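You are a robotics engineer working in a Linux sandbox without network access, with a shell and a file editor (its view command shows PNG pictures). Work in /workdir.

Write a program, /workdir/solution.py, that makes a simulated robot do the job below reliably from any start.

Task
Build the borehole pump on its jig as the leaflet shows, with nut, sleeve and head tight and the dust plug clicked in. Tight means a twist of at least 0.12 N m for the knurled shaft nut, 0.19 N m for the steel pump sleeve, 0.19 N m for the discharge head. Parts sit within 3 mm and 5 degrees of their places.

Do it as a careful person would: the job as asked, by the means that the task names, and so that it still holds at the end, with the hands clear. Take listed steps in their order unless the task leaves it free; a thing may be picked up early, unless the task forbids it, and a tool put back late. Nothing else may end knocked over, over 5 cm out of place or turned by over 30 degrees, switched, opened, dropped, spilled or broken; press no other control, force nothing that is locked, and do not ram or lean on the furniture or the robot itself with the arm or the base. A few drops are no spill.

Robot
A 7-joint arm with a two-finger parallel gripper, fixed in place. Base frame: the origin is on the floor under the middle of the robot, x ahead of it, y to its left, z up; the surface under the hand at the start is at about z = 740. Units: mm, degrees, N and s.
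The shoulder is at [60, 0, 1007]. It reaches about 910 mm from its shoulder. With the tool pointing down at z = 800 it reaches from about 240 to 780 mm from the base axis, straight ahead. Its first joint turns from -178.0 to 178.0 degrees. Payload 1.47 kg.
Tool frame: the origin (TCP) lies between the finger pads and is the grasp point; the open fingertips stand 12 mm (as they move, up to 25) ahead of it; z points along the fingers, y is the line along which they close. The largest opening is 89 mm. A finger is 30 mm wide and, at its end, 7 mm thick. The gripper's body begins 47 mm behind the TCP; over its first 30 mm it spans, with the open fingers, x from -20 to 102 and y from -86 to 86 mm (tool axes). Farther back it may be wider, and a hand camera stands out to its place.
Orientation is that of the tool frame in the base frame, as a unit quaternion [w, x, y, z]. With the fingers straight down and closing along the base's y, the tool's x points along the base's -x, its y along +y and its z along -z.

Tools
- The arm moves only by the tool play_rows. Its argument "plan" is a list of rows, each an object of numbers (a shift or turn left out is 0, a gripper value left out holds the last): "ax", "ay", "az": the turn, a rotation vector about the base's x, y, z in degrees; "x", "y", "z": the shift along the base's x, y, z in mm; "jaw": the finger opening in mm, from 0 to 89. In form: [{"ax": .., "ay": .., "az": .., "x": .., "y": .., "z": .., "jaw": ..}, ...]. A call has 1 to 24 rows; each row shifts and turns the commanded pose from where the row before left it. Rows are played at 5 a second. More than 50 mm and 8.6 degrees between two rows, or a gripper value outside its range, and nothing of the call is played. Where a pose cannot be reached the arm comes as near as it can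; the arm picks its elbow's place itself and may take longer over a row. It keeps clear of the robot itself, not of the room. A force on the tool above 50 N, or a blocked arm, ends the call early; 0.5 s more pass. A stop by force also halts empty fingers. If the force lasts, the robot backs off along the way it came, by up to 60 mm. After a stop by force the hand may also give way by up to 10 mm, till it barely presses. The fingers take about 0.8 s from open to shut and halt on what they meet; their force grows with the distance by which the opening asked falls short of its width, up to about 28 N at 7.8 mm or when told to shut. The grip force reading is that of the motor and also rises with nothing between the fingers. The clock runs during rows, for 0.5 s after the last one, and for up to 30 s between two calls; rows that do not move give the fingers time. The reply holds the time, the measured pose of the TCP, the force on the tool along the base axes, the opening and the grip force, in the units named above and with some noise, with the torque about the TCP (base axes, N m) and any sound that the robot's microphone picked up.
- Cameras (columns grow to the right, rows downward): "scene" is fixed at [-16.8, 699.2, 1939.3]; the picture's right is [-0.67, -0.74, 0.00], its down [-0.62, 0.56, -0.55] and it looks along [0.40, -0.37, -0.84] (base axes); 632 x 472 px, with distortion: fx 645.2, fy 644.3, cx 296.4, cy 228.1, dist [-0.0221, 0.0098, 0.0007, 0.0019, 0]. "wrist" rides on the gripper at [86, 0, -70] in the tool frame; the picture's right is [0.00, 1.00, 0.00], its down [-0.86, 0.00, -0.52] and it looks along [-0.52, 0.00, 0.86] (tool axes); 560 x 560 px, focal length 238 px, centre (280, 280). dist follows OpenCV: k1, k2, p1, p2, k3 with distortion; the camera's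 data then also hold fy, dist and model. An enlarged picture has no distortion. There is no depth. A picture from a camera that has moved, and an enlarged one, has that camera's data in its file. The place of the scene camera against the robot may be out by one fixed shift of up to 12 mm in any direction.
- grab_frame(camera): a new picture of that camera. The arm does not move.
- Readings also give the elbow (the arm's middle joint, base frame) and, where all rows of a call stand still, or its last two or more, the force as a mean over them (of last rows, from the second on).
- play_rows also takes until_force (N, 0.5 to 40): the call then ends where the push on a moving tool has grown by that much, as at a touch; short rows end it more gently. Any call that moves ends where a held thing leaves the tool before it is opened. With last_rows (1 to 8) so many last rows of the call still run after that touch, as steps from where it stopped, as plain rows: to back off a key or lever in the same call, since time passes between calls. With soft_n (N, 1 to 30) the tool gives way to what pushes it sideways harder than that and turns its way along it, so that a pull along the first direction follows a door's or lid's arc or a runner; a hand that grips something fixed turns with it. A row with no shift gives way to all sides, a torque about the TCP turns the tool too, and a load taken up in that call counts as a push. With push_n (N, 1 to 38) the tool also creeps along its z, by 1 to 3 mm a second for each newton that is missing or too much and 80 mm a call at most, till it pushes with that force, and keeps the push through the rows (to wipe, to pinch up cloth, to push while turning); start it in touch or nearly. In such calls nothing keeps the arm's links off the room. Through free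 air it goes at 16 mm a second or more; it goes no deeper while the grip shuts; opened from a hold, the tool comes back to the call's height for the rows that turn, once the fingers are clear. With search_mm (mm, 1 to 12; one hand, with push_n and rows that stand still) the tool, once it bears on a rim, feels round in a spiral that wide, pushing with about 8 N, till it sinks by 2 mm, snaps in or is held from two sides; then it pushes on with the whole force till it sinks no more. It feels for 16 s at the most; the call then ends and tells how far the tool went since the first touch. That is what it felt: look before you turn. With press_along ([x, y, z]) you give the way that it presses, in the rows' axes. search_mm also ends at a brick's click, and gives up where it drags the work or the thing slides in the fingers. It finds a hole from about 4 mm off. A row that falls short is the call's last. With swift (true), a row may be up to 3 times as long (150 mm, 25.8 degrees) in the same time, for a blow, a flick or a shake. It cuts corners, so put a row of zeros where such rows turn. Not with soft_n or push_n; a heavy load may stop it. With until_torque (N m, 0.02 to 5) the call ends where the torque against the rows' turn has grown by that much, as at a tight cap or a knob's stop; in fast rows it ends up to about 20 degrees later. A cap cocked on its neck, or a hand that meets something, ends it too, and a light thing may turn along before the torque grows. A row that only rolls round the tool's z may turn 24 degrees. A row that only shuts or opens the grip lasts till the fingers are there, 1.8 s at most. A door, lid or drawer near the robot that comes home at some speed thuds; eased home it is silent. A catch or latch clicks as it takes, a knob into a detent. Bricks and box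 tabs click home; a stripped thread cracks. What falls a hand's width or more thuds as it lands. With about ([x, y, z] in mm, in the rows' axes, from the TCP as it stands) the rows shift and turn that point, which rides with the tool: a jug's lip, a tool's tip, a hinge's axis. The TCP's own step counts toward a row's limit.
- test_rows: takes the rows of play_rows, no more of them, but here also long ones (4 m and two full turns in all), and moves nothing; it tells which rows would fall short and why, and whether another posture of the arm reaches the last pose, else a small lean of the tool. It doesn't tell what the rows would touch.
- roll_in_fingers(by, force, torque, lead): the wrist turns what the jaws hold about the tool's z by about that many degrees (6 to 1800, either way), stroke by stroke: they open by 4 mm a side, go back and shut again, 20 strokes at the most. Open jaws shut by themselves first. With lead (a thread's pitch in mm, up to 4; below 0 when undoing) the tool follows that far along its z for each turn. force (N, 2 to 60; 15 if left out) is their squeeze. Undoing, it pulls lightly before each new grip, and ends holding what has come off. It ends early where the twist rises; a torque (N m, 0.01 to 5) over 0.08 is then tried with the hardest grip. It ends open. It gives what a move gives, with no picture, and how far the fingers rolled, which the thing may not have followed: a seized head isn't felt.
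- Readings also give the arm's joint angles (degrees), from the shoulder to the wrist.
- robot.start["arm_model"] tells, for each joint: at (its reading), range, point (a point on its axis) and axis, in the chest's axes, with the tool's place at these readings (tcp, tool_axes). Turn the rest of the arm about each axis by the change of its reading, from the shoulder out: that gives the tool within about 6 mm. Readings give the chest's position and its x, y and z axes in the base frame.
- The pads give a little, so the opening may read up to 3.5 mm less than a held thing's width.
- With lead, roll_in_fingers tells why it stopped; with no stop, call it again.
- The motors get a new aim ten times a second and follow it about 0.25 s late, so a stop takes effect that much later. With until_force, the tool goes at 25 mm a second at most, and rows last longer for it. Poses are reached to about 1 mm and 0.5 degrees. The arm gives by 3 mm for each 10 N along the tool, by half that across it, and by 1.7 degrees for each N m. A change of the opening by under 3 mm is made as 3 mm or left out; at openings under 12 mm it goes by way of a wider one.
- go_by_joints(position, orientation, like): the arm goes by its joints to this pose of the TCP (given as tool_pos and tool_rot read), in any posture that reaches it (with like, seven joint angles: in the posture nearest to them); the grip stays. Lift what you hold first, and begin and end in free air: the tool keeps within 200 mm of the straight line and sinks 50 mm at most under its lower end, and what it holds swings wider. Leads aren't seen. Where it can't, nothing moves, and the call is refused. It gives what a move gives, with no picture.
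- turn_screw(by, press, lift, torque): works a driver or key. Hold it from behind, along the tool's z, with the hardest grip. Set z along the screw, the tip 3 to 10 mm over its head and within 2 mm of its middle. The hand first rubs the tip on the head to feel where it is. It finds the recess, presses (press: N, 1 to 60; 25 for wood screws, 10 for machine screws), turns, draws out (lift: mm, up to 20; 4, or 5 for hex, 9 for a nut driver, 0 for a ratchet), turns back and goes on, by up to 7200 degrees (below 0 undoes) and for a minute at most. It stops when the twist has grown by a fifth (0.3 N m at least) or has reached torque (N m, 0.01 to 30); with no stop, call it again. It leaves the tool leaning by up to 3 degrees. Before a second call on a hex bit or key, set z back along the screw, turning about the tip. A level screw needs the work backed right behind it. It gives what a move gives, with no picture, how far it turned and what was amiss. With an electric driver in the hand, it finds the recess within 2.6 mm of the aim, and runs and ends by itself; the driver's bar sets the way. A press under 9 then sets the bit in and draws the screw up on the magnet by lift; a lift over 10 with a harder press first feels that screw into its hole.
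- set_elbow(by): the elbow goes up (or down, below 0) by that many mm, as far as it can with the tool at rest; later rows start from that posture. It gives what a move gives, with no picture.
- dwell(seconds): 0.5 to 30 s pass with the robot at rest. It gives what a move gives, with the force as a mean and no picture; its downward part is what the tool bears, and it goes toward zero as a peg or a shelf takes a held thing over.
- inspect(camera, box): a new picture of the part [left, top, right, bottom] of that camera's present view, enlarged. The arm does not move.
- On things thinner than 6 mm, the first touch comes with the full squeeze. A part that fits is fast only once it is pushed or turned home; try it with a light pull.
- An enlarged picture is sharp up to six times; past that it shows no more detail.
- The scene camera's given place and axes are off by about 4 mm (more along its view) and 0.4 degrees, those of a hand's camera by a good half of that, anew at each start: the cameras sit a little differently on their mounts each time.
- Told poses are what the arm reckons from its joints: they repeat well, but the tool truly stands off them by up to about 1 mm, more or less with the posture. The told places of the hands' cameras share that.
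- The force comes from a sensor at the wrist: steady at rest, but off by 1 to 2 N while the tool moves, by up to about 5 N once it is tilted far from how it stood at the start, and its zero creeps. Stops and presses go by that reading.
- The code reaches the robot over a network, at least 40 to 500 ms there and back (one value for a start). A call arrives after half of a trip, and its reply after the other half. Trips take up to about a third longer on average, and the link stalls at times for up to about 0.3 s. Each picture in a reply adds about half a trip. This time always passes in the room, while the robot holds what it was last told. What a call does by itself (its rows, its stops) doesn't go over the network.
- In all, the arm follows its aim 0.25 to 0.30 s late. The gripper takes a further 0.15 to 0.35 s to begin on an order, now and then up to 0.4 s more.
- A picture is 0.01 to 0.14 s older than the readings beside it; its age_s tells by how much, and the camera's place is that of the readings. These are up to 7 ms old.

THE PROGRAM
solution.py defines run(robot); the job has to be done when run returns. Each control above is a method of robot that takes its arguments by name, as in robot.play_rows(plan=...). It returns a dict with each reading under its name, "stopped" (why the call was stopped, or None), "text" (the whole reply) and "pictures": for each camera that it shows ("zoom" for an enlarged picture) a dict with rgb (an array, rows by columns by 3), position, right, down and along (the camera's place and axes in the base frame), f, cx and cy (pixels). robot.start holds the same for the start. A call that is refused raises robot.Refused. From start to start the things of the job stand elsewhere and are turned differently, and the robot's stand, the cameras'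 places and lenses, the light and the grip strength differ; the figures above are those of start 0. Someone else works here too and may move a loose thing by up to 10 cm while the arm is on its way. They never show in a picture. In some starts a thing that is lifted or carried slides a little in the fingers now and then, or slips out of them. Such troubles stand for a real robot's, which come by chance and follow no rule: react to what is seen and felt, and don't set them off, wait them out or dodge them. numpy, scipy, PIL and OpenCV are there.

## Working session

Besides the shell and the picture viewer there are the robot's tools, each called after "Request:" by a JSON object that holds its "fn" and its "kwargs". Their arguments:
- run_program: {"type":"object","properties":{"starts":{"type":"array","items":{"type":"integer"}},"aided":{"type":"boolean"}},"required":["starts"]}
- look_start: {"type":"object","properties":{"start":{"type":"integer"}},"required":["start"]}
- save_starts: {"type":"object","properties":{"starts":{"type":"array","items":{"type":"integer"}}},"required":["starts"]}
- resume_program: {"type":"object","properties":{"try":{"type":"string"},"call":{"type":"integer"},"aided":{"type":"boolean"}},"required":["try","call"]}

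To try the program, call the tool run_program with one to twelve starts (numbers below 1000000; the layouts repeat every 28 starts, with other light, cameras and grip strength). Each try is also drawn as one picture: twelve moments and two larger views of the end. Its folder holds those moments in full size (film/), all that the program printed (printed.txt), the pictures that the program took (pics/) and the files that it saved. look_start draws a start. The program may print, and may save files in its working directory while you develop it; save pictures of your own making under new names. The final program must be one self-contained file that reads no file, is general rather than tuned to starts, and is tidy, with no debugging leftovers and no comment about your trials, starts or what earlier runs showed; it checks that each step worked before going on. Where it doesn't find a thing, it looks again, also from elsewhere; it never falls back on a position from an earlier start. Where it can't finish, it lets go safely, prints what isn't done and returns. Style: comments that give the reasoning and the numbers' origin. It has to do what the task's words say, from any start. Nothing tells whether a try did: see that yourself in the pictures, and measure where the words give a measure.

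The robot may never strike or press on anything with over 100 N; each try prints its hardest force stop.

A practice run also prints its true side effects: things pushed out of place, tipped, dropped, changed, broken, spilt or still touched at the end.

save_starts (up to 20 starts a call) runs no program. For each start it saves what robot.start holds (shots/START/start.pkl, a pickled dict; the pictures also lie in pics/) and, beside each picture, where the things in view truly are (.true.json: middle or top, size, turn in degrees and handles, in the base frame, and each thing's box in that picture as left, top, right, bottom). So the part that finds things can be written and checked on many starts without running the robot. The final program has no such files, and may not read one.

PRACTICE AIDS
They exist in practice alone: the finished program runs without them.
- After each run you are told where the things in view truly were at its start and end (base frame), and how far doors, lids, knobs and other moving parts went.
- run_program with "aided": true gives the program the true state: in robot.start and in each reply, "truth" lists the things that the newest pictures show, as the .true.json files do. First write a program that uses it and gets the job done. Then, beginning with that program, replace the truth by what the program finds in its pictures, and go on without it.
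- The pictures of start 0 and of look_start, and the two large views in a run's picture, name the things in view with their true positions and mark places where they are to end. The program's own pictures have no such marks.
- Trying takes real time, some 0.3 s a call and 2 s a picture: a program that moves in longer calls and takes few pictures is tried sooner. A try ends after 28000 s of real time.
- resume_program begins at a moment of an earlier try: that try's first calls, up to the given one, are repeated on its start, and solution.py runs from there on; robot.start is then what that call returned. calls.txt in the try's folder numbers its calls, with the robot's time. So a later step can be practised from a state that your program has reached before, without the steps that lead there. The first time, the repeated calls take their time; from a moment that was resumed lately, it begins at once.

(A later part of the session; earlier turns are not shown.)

Request:
{"fn": "run_program", "kwargs": {"starts": [2,28,31,37]}}

```text
start 2: the program ran to its end; ended at 84 s after 64 calls; force stops 0; side effects: none; picture: runs/014_start2/film.png
truly, at the start (base frame, mm): suction screen middle [436.0, -210.0, 749.0], turned -39.0 degrees; stage bowl middle [517.0, -71.0, 749.0], turned 144.0 degrees; stage impeller middle [753.0, 9.0, 752.0], turned 134.0 degrees; stage diffuser middle [603.0, 213.0, 747.0], turned 169.0 degrees; stage bowl middle [477.0, 23.0, 749.0], turned -27.0 degrees; stage impeller middle [572.0, 308.0, 752.0], turned -68.0 degrees; stage diffuser middle [618.0, 53.0, 747.0], turned 101.0 degrees; stage bowl middle [450.0, 443.0, 749.0], turned -63.0 degrees; stage impeller middle [365.0, 214.0, 752.0], turned 125.0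 degrees; stage diffuser middle [757.0, 117.0, 747.0], turned -96.0 degrees; stage bowl middle [442.0, 119.0, 749.0], turned 103.0 degrees; stage impeller middle [457.0, 348.0, 752.0], turned 135.0 degrees; stage diffuser middle [685.0, 357.0, 747.0], turned 169.0 degrees; valve seat middle [599.0, -410.0, 755.0], turned 133.0 degrees; valve poppet middle [712.0, -398.0, 752.0], turned -169.0 degrees; knurled shaft nut middle [592.0, -188.0, 746.0], turned -10.0 degrees
truly, at the end (base frame, mm): suction screen middle [436.0, -210.0, 749.0], turned -39.0 degrees; stage bowl middle [517.0, -71.0, 749.0], turned 144.0 degrees; stage impeller middle [753.0, 9.0, 752.0], turned 134.0 degrees; stage diffuser middle [603.0, 213.0, 747.0], turned 169.0 degrees; stage bowl middle [477.0, 23.0, 749.0], turned -27.0 degrees; stage diffuser middle [618.0, 53.0, 747.0], turned 101.0 degrees; stage impeller middle [365.0, 214.0, 752.0], turned 125.0 degrees; stage diffuser middle [757.0, 117.0, 747.0], turned -96.0 degrees; stage bowl middle [442.0, 119.0, 749.0], turned 103.0 degrees; valve seat middle [599.0, -410.0, 755.0], turned 133.0 degrees; valve poppet middle [712.0, -398.0, 752.0], turned -169.0 degrees; knurled shaft nut middle [592.0, -188.0, 746.0], turned -10.0 degrees; steel pump sleeve middle [710.0, -227.0, 770.0], turned -160.0 degrees; discharge head middle [486.0, -325.0, 759.0], turned -150.0 degrees; red dust plug middle [680.0, -133.0, 748.0], turned -162.0 degrees
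cal [-1.26  0.05  1.91] [-0.17  0.04  0.27] [594.9  -49.33 737.34] -0.1517163783551546 [0.25 0.15 0.21 0.18 0.21 0.21 0.18 0.27 0.26 0.27 0.21 0.24 0.23 0.2  0.23 0.17 0.11]
49.6 1.9238040390000002
19 {} 83.2 4.075808358

start 28: the program ran to its end; ended at 68 s after 64 calls; force stops 0; side effects: none; picture: runs/014_start28/film.png
truly, at the start (base frame, mm): suction screen middle [641.0, -86.0, 749.0], turned 12.0 degrees; stage bowl middle [539.0, 143.0, 749.0], turned 110.0 degrees; stage impeller middle [651.0, 136.0, 752.0], turned 145.0 degrees; stage diffuser middle [536.0, 293.0, 747.0], turned -172.0 degrees; stage bowl middle [679.0, 2.0, 749.0], turned 63.0 degrees; stage impeller middle [397.0, 104.0, 752.0], turned 120.0 degrees; stage diffuser middle [508.0, -16.0, 747.0], turned 105.0 degrees; stage bowl middle [741.0, 195.0, 749.0], turned 15.0 degrees; stage impeller middle [615.0, 410.0, 752.0], turned 96.0 degrees; stage diffuser middle [628.0, 321.0, 747.0], turned -120.0 degrees; stage bowl middle [338.0, 415.0, 749.0], turned -48.0 degrees; stage impeller middle [473.0, 456.0, 752.0], turned 129.0 degrees; stage diffuser middle [724.0, 461.0, 747.0], turned 170.0 degrees; valve seat middle [456.0, -270.0, 755.0], turned -155.0 degrees; valve poppet middle [751.0, 51.0, 752.0], turned 150.0 degrees; knurled shaft nut middle [674.0, -247.0, 746.0], turned -115.0 degrees
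truly, at the end (base frame, mm): suction screen middle [641.0, -86.0, 749.0], turned 12.0 degrees; stage impeller middle [651.0, 136.0, 752.0], turned 145.0 degrees; stage diffuser middle [536.0, 293.0, 747.0], turned -172.0 degrees; stage bowl middle [679.0, 2.0, 749.0], turned 63.0 degrees; stage impeller middle [397.0, 104.0, 752.0], turned 120.0 degrees; stage diffuser middle [508.0, -16.0, 747.0], turned 105.0 degrees; stage impeller middle [615.0, 410.0, 752.0], turned 96.0 degrees; stage diffuser middle [628.0, 321.0, 747.0], turned -120.0 degrees; stage diffuser middle [724.0, 461.0, 747.0], turned 170.0 degrees; valve seat middle [456.0, -270.0, 755.0], turned -155.0 degrees; valve poppet middle [751.0, 51.0, 752.0], turned 150.0 degrees; knurled shaft nut middle [674.0, -247.0, 746.0], turned -115.0 degrees; steel pump sleeve middle [886.0, -122.0, 770.0], turned -51.0 degrees; discharge head middle [412.0, -88.0, 759.0], turned -42.0 degrees; red dust plug middle [630.0, -412.0, 748.0], turned -66.0 degrees
cal [ 2.13 -0.35 -1.47] [-0.13  0.05  0.06] [594.56  49.65 736.91] 0.017830448585293947 [0.22 0.21 0.14 0.15 0.12 0.18 0.17 0.15 0.14 0.17 0.18 0.24 0.16 0.21 0.17 0.14 0.13]
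40.7 1.9752774839999998
18 {} 68.0 4.27005284

start 31: the program ran to its end; ended at 79 s after 64 calls; force stops 0; side effects: none; picture: runs/014_start31/film.png
truly, at the start (base frame, mm): suction screen middle [501.0, 0.0, 749.0], turned -2.0 degrees; stage bowl middle [676.0, 267.0, 749.0], turned 93.0 degrees; stage impeller middle [763.0, 48.0, 752.0], turned 113.0 degrees; stage diffuser middle [673.0, 381.0, 747.0], turned -91.0 degrees; stage bowl middle [314.0, 504.0, 749.0], turned -124.0 degrees; stage impeller middle [454.0, 297.0, 752.0], turned 132.0 degrees; stage diffuser middle [488.0, 142.0, 747.0], turned 166.0 degrees; stage bowl middle [420.0, 382.0, 749.0], turned 29.0 degrees; stage impeller middle [615.0, 493.0, 752.0], turned -135.0 degrees; stage diffuser middle [585.0, 268.0, 747.0], turned -37.0 degrees; stage bowl middle [697.0, 548.0, 749.0], turned 89.0 degrees; stage impeller middle [505.0, 642.0, 752.0], turned 120.0 degrees; stage diffuser middle [593.0, 398.0, 747.0], turned 120.0 degrees; valve seat middle [610.0, -52.0, 755.0], turned -3.0 degrees; valve poppet middle [458.0, 224.0, 752.0], turned -74.0 degrees; knurled shaft nut middle [704.0, 172.0, 746.0], turned -112.0 degrees
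truly, at the end (base frame, mm): suction screen middle [501.0, 0.0, 749.0], turned -2.0 degrees; stage bowl middle [676.0, 267.0, 749.0], turned 93.0 degrees; stage impeller middle [763.0, 48.0, 752.0], turned 113.0 degrees; stage diffuser middle [673.0, 381.0, 747.0], turned -91.0 degrees; stage bowl middle [314.0, 504.0, 749.0], turned -124.0 degrees; stage impeller middle [454.0, 297.0, 752.0], turned 132.0 degrees; stage diffuser middle [488.0, 142.0, 747.0], turned 166.0 degrees; stage bowl middle [420.0, 382.0, 749.0], turned 29.0 degrees; stage impeller middle [615.0, 493.0, 752.0], turned -135.0 degrees; stage diffuser middle [585.0, 268.0, 747.0], turned -37.0 degrees; stage bowl middle [697.0, 548.0, 749.0], turned 89.0 degrees; stage impeller middle [505.0, 642.0, 752.0], turned 120.0 degrees; stage diffuser middle [593.0, 398.0, 747.0], turned 120.0 degrees; valve seat middle [610.0, -52.0, 755.0], turned -3.0 degrees; valve poppet middle [458.0, 224.0, 752.0], turned -74.0 degrees; knurled shaft nut middle [704.0, 172.0, 746.0], turned -112.0 degrees
cal [ 2.18 -3.78 -2.6 ] [-0.15 -0.    0.27] [595.81 148.69 737.97] -0.3217575036401268 [0.25 0.17 0.2  0.2  0.16 0.18 0.21 0.16 0.31 0.18 0.16 0.22 0.26 0.22 0.15 0.21 0.17]
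47.3 1.9211811240000003
19 {} 78.8 4.068036346

start 37: the program ran to its end; ended at 96 s after 64 calls; force stops 0; side effects: none; picture: runs/014_start37/film.png
truly, at the start (base frame, mm): suction screen middle [331.0, -396.0, 749.0], turned 153.0 degrees; stage bowl middle [369.0, 53.0, 749.0], turned 149.0 degrees; stage impeller middle [522.0, -129.0, 752.0], turned -81.0 degrees; stage diffuser middle [679.0, 29.0, 747.0], turned -85.0 degrees; stage bowl middle [503.0, -273.0, 749.0], turned 89.0 degrees; stage impeller middle [715.0, 378.0, 752.0], turned -68.0 degrees; stage diffuser middle [611.0, 157.0, 747.0], turned -100.0 degrees; stage bowl middle [555.0, 259.0, 749.0], turned -82.0 degrees; stage impeller middle [477.0, -8.0, 752.0], turned 173.0 degrees; stage diffuser middle [468.0, 209.0, 747.0], turned 64.0 degrees; stage bowl middle [434.0, 322.0, 749.0], turned -66.0 degrees; stage impeller middle [591.0, -38.0, 752.0], turned 67.0 degrees; stage diffuser middle [724.0, 215.0, 747.0], turned -5.0 degrees; valve seat middle [529.0, -571.0, 755.0], turned -169.0 degrees; valve poppet middle [463.0, -359.0, 752.0], turned -13.0 degrees; knurled shaft nut middle [660.0, -39.0, 746.0], turned 6.0 degrees
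truly, at the end (base frame, mm): suction screen middle [331.0, -396.0, 749.0], turned 153.0 degrees; stage bowl middle [369.0, 53.0, 749.0], turned 149.0 degrees; stage impeller middle [522.0, -129.0, 752.0], turned -81.0 degrees; stage diffuser middle [679.0, 29.0, 747.0], turned -85.0 degrees; stage bowl middle [503.0, -273.0, 749.0], turned 89.0 degrees; stage impeller middle [715.0, 378.0, 752.0], turned -68.0 degrees; stage diffuser middle [611.0, 157.0, 747.0], turned -100.0 degrees; stage bowl middle [555.0, 259.0, 749.0], turned -82.0 degrees; stage diffuser middle [468.0, 209.0, 747.0], turned 64.0 degrees; stage bowl middle [434.0, 322.0, 749.0], turned -66.0 degrees; stage impeller middle [591.0, -38.0, 752.0], turned 67.0 degrees; stage diffuser middle [724.0, 215.0, 747.0], turned -5.0 degrees; valve seat middle [529.0, -571.0, 755.0], turned -169.0 degrees; valve poppet middle [463.0, -359.0, 752.0], turned -13.0 degrees; knurled shaft nut middle [660.0, -39.0, 746.0], turned 6.0 degrees; steel pump sleeve middle [582.0, -365.0, 770.0], turned -1.0 degrees
cal [ 0.14 -0.06 -2.01] [-0.3  -0.04 -0.01] [ 594.63 -151.29  737.49] -0.03181463264800029 [0.25 0.19 0.28 0.22 0.21 0.16 0.23 0.25 0.23 0.24 0.16 0.13 0.19 0.11 0.15 0.19 0.18]
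54.5 1.9056113630000002
19 {} 95.0 4.100877072
```

```bash
cd /workdir/dev && ls && cat mk.sh && cat m1_base.py m2_vision.py
```

```text
cal1.py
cal2.py
cam.py
e1.py
e2.py
e3.py
e4.py
e5.py
e6.py
k2.npy
m1_base.py
m2_vision.py
m3_hand.py
m4_find.py
m5_plan.py
m6_cal.py
m7_job.py
meas.py
mk.sh
p1.py
p2.py
p3.py
prof.py
t1.py
t2.py
t3.py
t4.py
t5.py
t6.py
t7.py
td.py
tv.py
xlib.py
#!/bin/bash
cd /workdir/dev; cat "$@" > ../solution.py
import math
from dataclasses import dataclass, field
from functools import lru_cache

import cv2
import numpy as np
from scipy.optimize import least_squares
from scipy.spatial.transform import Rotation

TABLE = 740.0
UP = np.array([0.0, 0.0, 1.0])


# --------------------------------------------------------------------------------------
# Small geometry
# --------------------------------------------------------------------------------------

def vec(*values):
    return np.array(values, float)


def unit(v):
    return v / np.linalg.norm(v, axis=-1, keepdims=True)


def turn(rotvec):
    """Rotation matrix of a rotation vector in degrees."""
    return Rotation.from_rotvec(np.asarray(rotvec, float), degrees=True).as_matrix()


def rotvec(matrix):
    return Rotation.from_matrix(matrix).as_rotvec(degrees=True)


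def turn_onto(a, b):
    """The shortest rotation that takes the direction a to the direction b."""
    cross = np.cross(a, b)
    size = np.linalg.norm(cross)
    return turn(cross / max(size, 1e-12) * math.degrees(math.atan2(size, np.dot(a, b))))


def wrap(angle, period=360.0):
    return (angle + period / 2) % period - period / 2


def level(heading):
    """Horizontal unit vector of a compass angle about the base's z."""
    return vec(math.cos(math.radians(heading)), math.sin(math.radians(heading)), 0)


def heading_of(v):
    return math.degrees(math.atan2(v[1], v[0]))


def lean_of(axis):
    """Angle of an axis against the vertical."""
    return math.degrees(math.atan2(math.hypot(axis[0], axis[1]), axis[2]))


def hand_axes(heading, tilt):
    """Tool axes with the camera's side facing `heading` and the fingers swung from straight
    down towards that heading by `tilt`. The jaws always close horizontally."""
    return turn([0, 0, heading]) @ turn([0, -tilt, 0]) @ np.diag([1.0, -1.0, -1.0])


@dataclass
class Pose:
    """A frame: origin p and axes R (as columns) in its parent frame."""
    p: np.ndarray
    R: np.ndarray = field(default_factory=lambda: np.eye(3))

    def __mul__(self, other):
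        return Pose(self.p + self.R @ other.p, self.R @ other.R)

    def inverse(self):
        return Pose(-self.R.T @ self.p, self.R.T)

    def apply(self, points):
        return np.asarray(points) @ self.R.T + self.p

    def shifted(self, by):
        return Pose(self.p + by, self.R)

    @property
    def axis(self):
        return self.R[:, 2]


# --------------------------------------------------------------------------------------
# The parts. Outlines are (radius, height) round the axis, measured in close-up pictures.
# --------------------------------------------------------------------------------------

SPIGOT = [(23.8, 0), (24.8, 1), (24.8, 3.5), (27.2, 3.5)]     # nests in the rim below
OUTLINE = {
    "screen": [(28.2, 0), (30.1, 0), (30.1, 18), (28.2, 18)],
    "bowl": [(10.5, 0), *SPIGOT, (27.2, 18.5), (25.2, 18.5), (25.2, 4.5), (10.5, 4.5)],
    "impeller": [(0, 0), (22, 0), (22, 7.5), (13, 7.5), (13, 2), (9.4, 2), (9.4, 24.2),
                 (8.7, 25), (0, 25)],
    "diffuser": [(10.5, 0), *SPIGOT, (27.2, 13.5), (25.2, 13.5), (25.2, 3.5), (10.5, 3.5)],
    "nut": [(4.25, 0), (10.9, 0), (10.9, 12), (4.25, 12)],
    "seat": [(13, 0), *SPIGOT, (27.2, 20.5), (25.7, 22.2), (16.1, 22.2), (16.1, 29), (10, 29),
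             (8.9, 28), (8.9, 22), (13, 22)],
    "poppet": [(0, 0), (7.3, 0), (8.4, 1.2), (8.4, 7.7), (14, 7.7), (14, 11), (6, 11),
               (6, 23), (5, 24), (0, 24)],
    "sleeve": [(28, 0), (30, 0), (30, 140), (28, 140)],
    "head": [(21, 0), (26.3, 0), (27.5, 1), (27.5, 3.5), (30.1, 3.5), (30.1, 18.5),
             (27.3, 22.3), (21.5, 22.3), (21.5, 38.4), (14.1, 38.4), (14.1, 22), (21, 22)],
    "plug": [(10, 0), (12.5, 0), (13.8, 1.5), (13.8, 6.7), (17, 6.7), (17, 16), (16, 17),
             (0, 17), (0, 6), (10, 6)],
    # The jig's brass body with its shaft, from the table up.
    "jig": [(0, 8), (30.4, 8), (30.4, 13), (22, 13), (22, 32), (27.3, 32), (27.3, 42.5),
            (25.3, 42.5), (25.3, 39), (6, 39), (6, 142.5), (4, 145), (4, 157),
            (3.1, 158.3), (0, 158.3)],
}
# Corners of an outline that are not round on the real part, and so give no circle to fit.
NOT_ROUND = {"head": [(21.5, 22.3), (21.5, 38.4)], "impeller": [(13, 2), (9.4, 2)],
             "jig": [(22, 13), (22, 32), (6, 39)]}
# Polygon edges: (corners, corner radius, height).
POLYGONS = {"impeller": [(6, 7.25, 25)], "jig": [(6, 6.93, 39)]}
RADIUS = {kind: max(r for r, _ in outline) for kind, outline in OUTLINE.items()}
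HEIGHT = {kind: max(z for _, z in outline) for kind, outline in OUTLINE.items()}


def finger_tip(opening):
    """How far the fingertips stand ahead of the TCP. They swing on 55 mm links, which gives
    the stated 12 mm when open and 25 mm at most."""
    return math.sqrt(55 ** 2 - (opening / 2 - 9) ** 2) - 30.0


# --------------------------------------------------------------------------------------
# Pictures
# --------------------------------------------------------------------------------------

CAMERA_TILT = 31.2      # the wrist camera looks across the tool's z by this angle
CAMERA = Pose(vec(86, 0, -70), turn([0, -CAMERA_TILT, 0]) @ turn([0, 0, 90]))
WRIST_F, WRIST_SIZE, MAX_ZOOM = 238.4, 560, 6


def mount_pose(error):
    """The camera's true frame in its told one, from three shifts and three turns."""
    return Pose(np.asarray(error[:3], float), turn(error[3:6]))


class View:
    """A wrist picture with the camera's corrected pose and the hand's pose and opening."""

    def __init__(self, picture, mount, opening):
        u, _, vt = np.linalg.svd(np.column_stack([picture[k] for k in ("right", "down", "along")]))
        self.told = Pose(np.array(picture["position"], float), u @ vt)
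        self.camera = self.told * mount
        self.tool = self.told * CAMERA.inverse()
        self.opening = opening
        self.f = picture["f"]
        self.centre = vec(picture["cx"], picture["cy"]) - 0.5
        self.rgb = picture["rgb"]
        # The square root evens out the edge contrast of dark and bright parts.
        self.soft = cv2.GaussianBlur(np.sqrt(self.rgb.astype(np.float32) / 255), (0, 0), 1.0)

    def project(self, points):
        local = (np.asarray(points) - self.camera.p) @ self.camera.R
        return self.centre + self.f * local[..., :2] / np.maximum(local[..., 2:], 1e-3)

    def on_plane(self, pixels, height):
        """Where the rays of these pixels meet a level plane."""
        rays = np.c_[(np.reshape(pixels, (-1, 2)) - self.centre) / self.f,
                     np.ones(np.size(pixels) // 2)] @ self.camera.R.T
        return self.camera.p + rays * (height - self.camera.p[2]) / np.minimum(rays[:, 2:], -0.05)

    def sample(self, image, pixels):
        grid = np.asarray(pixels, np.float32)
        return cv2.remap(image, grid[..., 0], grid[..., 1], cv2.INTER_LINEAR,
                         borderMode=cv2.BORDER_REPLICATE)

    def shows(self, points, margin=2.0):
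        """Which points lie in the picture and are not hidden by the hand."""
        pixels = self.project(points)
        seen = np.all((pixels > margin) & (pixels < self.rgb.shape[0] - 1 - margin), axis=-1)
        to_tool = self.tool.inverse()
        eye = to_tool.apply(self.camera.p)
        rays = to_tool.apply(points) - eye
        rays = np.where(np.abs(rays) < 1e-9, 1e-9, rays)
        for low, high in hand_boxes(self.opening)[:7]:
            a, b = (low - eye) / rays, (high - eye) / rays
            enter, leave = np.minimum(a, b).max(-1), np.maximum(a, b).min(-1)
            seen &= ~((enter < leave) & (enter < 1) & (leave > 0))
        return seen


def hand_boxes(opening):
    """The hand as boxes (low corner, high corner) in the tool frame, from its side view.
    The first seven can come into the wrist camera's view."""
    tip, half = finger_tip(opening), opening / 2
    boxes = []
    for inner, outer, width, back, front in ((0, 7, 16, 42, 0),         # finger plate
                                             (7, 14, 8, 42, 7),         # its mount
                                             (0, 42, 16, 100, 42)):     # links
        boxes.append(((-width, half + inner, tip - back), (width, half + outer, tip - front)))
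        boxes.append(((-width, -half - outer, tip - back), (width, -half - inner, tip - front)))
    boxes += [((-22, -45, -75), (31, 45, -47)),         # palm
              ((-37, -45, -150), (37, 45, -75)),        # body
              ((-56, -18, -118), (-33, 18, -82)),       # cable connector
              ((37, -6, -120), (80, 6, -88)),           # camera stalk
              ((73, -16, -98), (106, 16, -66))]         # camera
    return [(vec(*low), vec(*high)) for low, high in boxes]


# --------------------------------------------------------------------------------------
# Fitting a part's edges to a picture
# --------------------------------------------------------------------------------------

def polygon_edges(corners, per_side):
    """Sample points and tangents along the middle of each side of a closed polygon."""
    sides = np.roll(corners, -1, axis=0) - corners
    along = np.linspace(0.2, 0.8, per_side)
    points = corners[:, None] + sides[:, None] * along[:, None]
    return points.reshape(-1, 3), np.repeat(unit(sides), per_side, axis=0)


def ring(radius, height, count):
    angle = np.arange(count) * 2 * np.pi / count
    return np.column_stack([radius * np.cos(angle), radius * np.sin(angle), np.full(count, height)])


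@lru_cache(maxsize=None)
def edge_model(kind):
    """Points and tangents on all edges of a part, in its own frame, some 2 mm apart."""
    pieces = []
    for radius, height in OUTLINE[kind]:
        if radius > 0 and (radius, height) not in NOT_ROUND.get(kind, ()):
            points = ring(radius, height, int(24 + 2 * radius))
            pieces.append((points, unit(np.cross(UP, points))))
    for corners, radius, height in POLYGONS.get(kind, ()):
        pieces.append(polygon_edges(ring(radius, height, corners), 8))
    if kind == "jig":
        for x, y in BOLTS:
            pieces.append(polygon_edges(ring(BOLT_RADIUS, BOLT_TOP, 6) + (x, y, 0), 4))
    return tuple(np.concatenate(column) for column in zip(*pieces))


BOLTS = [(x, y) for x in (-40.7, 40.7) for y in (-50.8, 50.8)]
BOLT_RADIUS, BOLT_TOP = 4.6, 10.5
CELL = 0.1      # mm, raster of the cross-sections


@lru_cache(maxsize=None)
def cross_section(kind):
    """The outline as a raster, shrunk a little so that its own edges count as outside."""
    mask = np.zeros((int(HEIGHT[kind] / CELL) + 5, int(RADIUS[kind] / CELL) + 5), np.uint8)
    cv2.fillPoly(mask, [np.round(np.array(OUTLINE[kind]) / CELL).astype(np.int32) + (0, 1)], 1)
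    return cv2.erode(mask, np.ones((5, 5), np.uint8)) > 0


def hidden_by(kind, pose, points, eye):
    """Which points a part at this pose hides from the eye."""
    local, local_eye = pose.inverse().apply(points), pose.inverse().apply(eye)
    steps = np.r_[np.arange(0.5, 6, 0.5), np.arange(6, 170, 1.5)]
    path = local[:, None] + unit(local_eye - local)[:, None] * steps[:, None]
    mask = cross_section(kind)
    row = np.clip(np.round(path[..., 2] / CELL) + 1, 0, mask.shape[0] - 1).astype(int)
    column = np.clip(np.hypot(path[..., 0], path[..., 1]) / CELL, 0, mask.shape[1] - 1).astype(int)
    return mask[row, column].any(axis=1)


def visible_edges(view, kind, pose, others=()):
    """The edges of a part that the view shows, in the part's frame; `others` may hide some."""
    points, tangents = edge_model(kind)
    if kind == "sleeve":
        # A plain tube has few edges, so the two lines that bound it are added.
        eye = pose.inverse().apply(view.camera.p)
        spread = math.degrees(math.acos(min(1.0, RADIUS[kind] / math.hypot(eye[0], eye[1]))))
        for side in (-spread, spread):
            line = level(heading_of(eye) + side) * RADIUS[kind] \
                + np.outer(np.linspace(4, HEIGHT[kind] - 4, 50), UP)
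            points, tangents = np.r_[points, line], np.r_[tangents, np.tile(UP, (50, 1))]
    world = pose.apply(points)
    seen = view.shows(world)
    for other_kind, other_pose in ((kind, pose), *others):
        seen[seen] = ~hidden_by(other_kind, other_pose, world[seen], view.camera.p)
    return points[seen], tangents[seen]


def edge_normals(view, points, tangents):
    pixels = view.project(points)
    along = unit(view.project(points + 0.01 * tangents) - pixels + 1e-12)
    return pixels, np.column_stack([along[:, 1], -along[:, 0]])


def edge_strength(view, pixels, normals, reach):
    """Edge strength (0 to 1) at each half pixel along the normals, out to `reach` pixels."""
    offsets = np.arange(-2 * int(reach) - 2, 2 * int(reach) + 3) / 2
    grid = pixels[:, None] + normals[:, None] * offsets[:, None]
    sideways = 1.5 * normals[:, None, ::-1] * (1, -1)       # averaging along the edge cuts grain
    colour = sum(view.sample(view.soft, grid + k * sideways) for k in (-1, 0, 1)) / 3
    step = np.linalg.norm(colour[:, 4:] - colour[:, :-4], axis=2)
    # 0.04 is a faint but real edge, some four times the grain.
    return offsets[2:-2], step / (step + 0.04)


def nudged(pose, change, pivot):
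    """The pose shifted by change[:3] and turned by change[3:] about a point on its own axis."""
    centre = pose.p + pose.axis * pivot
    rotation = turn(change[3:6])
    return Pose(centre + change[:3] + rotation @ (pose.p - centre), rotation @ pose.R)


def edge_motion(view, pose, points, normals, freedoms, pivot):
    """Pixels by which each edge point moves along its normal for a unit of each freedom."""
    start = view.project(pose.apply(points))
    return np.column_stack([
        np.sum((view.project(nudged(pose, 0.01 * freedom, pivot).apply(points)) - start) * normals, 1)
        for freedom in freedoms]) / 0.01


def nearest_edges(offsets, strength, expected, window):
    """Mean-shift step: where the edge near each expected offset lies, and how clear it is."""
    clear = np.maximum(strength - 0.25, 0) ** 3
    weight = clear * np.exp(-0.5 * ((offsets - expected[:, None]) / window) ** 2) + 1e-9
    found = (weight * offsets).sum(1) / weight.sum(1)
    return found, np.minimum(weight.max(1) / 0.03, 1.0)


def edge_score(view, pose, points, tangents):
    """Mean edge strength on the model's edges, less that a few pixels beside them."""
    pixels, normals = edge_normals(view, pose.apply(points), tangents @ pose.R.T)
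    offsets, strength = edge_strength(view, pixels, normals, 6)
    return float(strength[:, np.abs(offsets) <= 0.5].max(1).mean()
                 - 0.5 * strength[:, np.abs(offsets) >= 4].mean())


def slide_to_edges(view, pose, points, tangents, span):
    """Exhaustive search, `span` mm each way across the line of sight, for the best overlay."""
    sight = unit(pose.p - view.camera.p)
    across = np.linalg.svd(sight[None])[2][1:] if abs(pose.axis @ sight) < 0.3 else pose.R[:, :2].T
    freedoms = np.c_[across, np.zeros((2, 3))]
    pixels, normals = edge_normals(view, pose.apply(points), tangents @ pose.R.T)
    motion = edge_motion(view, pose, points, normals, freedoms, 0)
    scale = np.abs(motion).max()
    offsets, strength = edge_strength(view, pixels, normals, 1.5 * span * scale + 2)
    axis = np.linspace(-span, span, min(61, 2 * int(span * scale / 1.5) + 3))
    grid = np.stack(np.meshgrid(axis, axis), -1).reshape(-1, 2)
    index = np.clip(np.round((grid @ motion.T - offsets[0]) * 2).astype(int), 0, len(offsets) - 1)
    score = strength[np.arange(len(points)), index].mean(1)
    return pose.shifted(grid[score.argmax()] @ across), score.max()


def refine(view, pose, points, tangents, freedoms, pivot):
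    """Weighted least squares onto the nearest edges, with a shrinking window.

    Each row of `freedoms` is a shift and turn in the base frame, scaled to the size that is
    plausible, so that a freedom which the picture does not pin down stays near zero."""
    total = np.zeros(len(freedoms))
    for window in (2.5, 1.8, 1.3):
        pixels, normals = edge_normals(view, pose.apply(points), tangents @ pose.R.T)
        motion = edge_motion(view, pose, points, normals, freedoms, pivot)
        offsets, strength = edge_strength(view, pixels, normals, 10)
        step = np.zeros(len(freedoms))
        for _ in range(12):
            found, weight = nearest_edges(offsets, strength, motion @ step, window)
            weighted = motion.T * weight / 10      # neighbouring samples err alike
            step = np.linalg.solve(weighted @ motion + np.eye(len(step)), weighted @ found - total)
        total += step
        pose = nudged(pose, step @ freedoms, pivot)
    return pose


def best_spin(view, kind, pose):
    """The pose turned about its own axis so that the part's polygon lies on its edges."""
    corners, radius, height = POLYGONS[kind][0]
    points, tangents = polygon_edges(ring(radius, height, corners), 8)
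    trials = [Pose(pose.p, pose.R @ turn([0, 0, spin]))
              for spin in np.arange(-180 / corners, 180 / corners, 1.5)]
    return max(trials, key=lambda trial: edge_score(view, trial, points, tangents))


def freedoms_of(shifts=(), turns=()):
    return np.array([np.r_[v, 0, 0, 0] for v in shifts] + [np.r_[0, 0, 0, v] for v in turns])


def fit_part(view, kind, guesses, freedoms, span, others=()):
    """Best pose of a part near any of the guesses, with its edge score."""
    pivot = HEIGHT[kind] * 0.6
    trials = []
    for guess in guesses:
        points, tangents = visible_edges(view, kind, guess, others)
        if len(points) >= 30:
            trials.append(slide_to_edges(view, guess, points, tangents, span))
    results = [(guesses[0], 0.0)]
    for pose, _ in sorted(trials, key=lambda trial: -trial[1])[:3]:
        allowed = freedoms
        if kind in POLYGONS and kind != "jig":
            pose = best_spin(view, kind, pose)
            allowed = np.r_[freedoms, freedoms_of(turns=[5 * pose.axis])]
        points, tangents = visible_edges(view, kind, pose, others)
        if len(points) >= 30:
            pose = refine(view, pose, points, tangents, allowed, pivot)
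            results.append((pose, edge_score(view, pose, points, tangents)))
    return max(results, key=lambda result: result[1])


ON_TABLE = freedoms_of(shifts=[vec(3, 0, 0), vec(0, 3, 0)])
```

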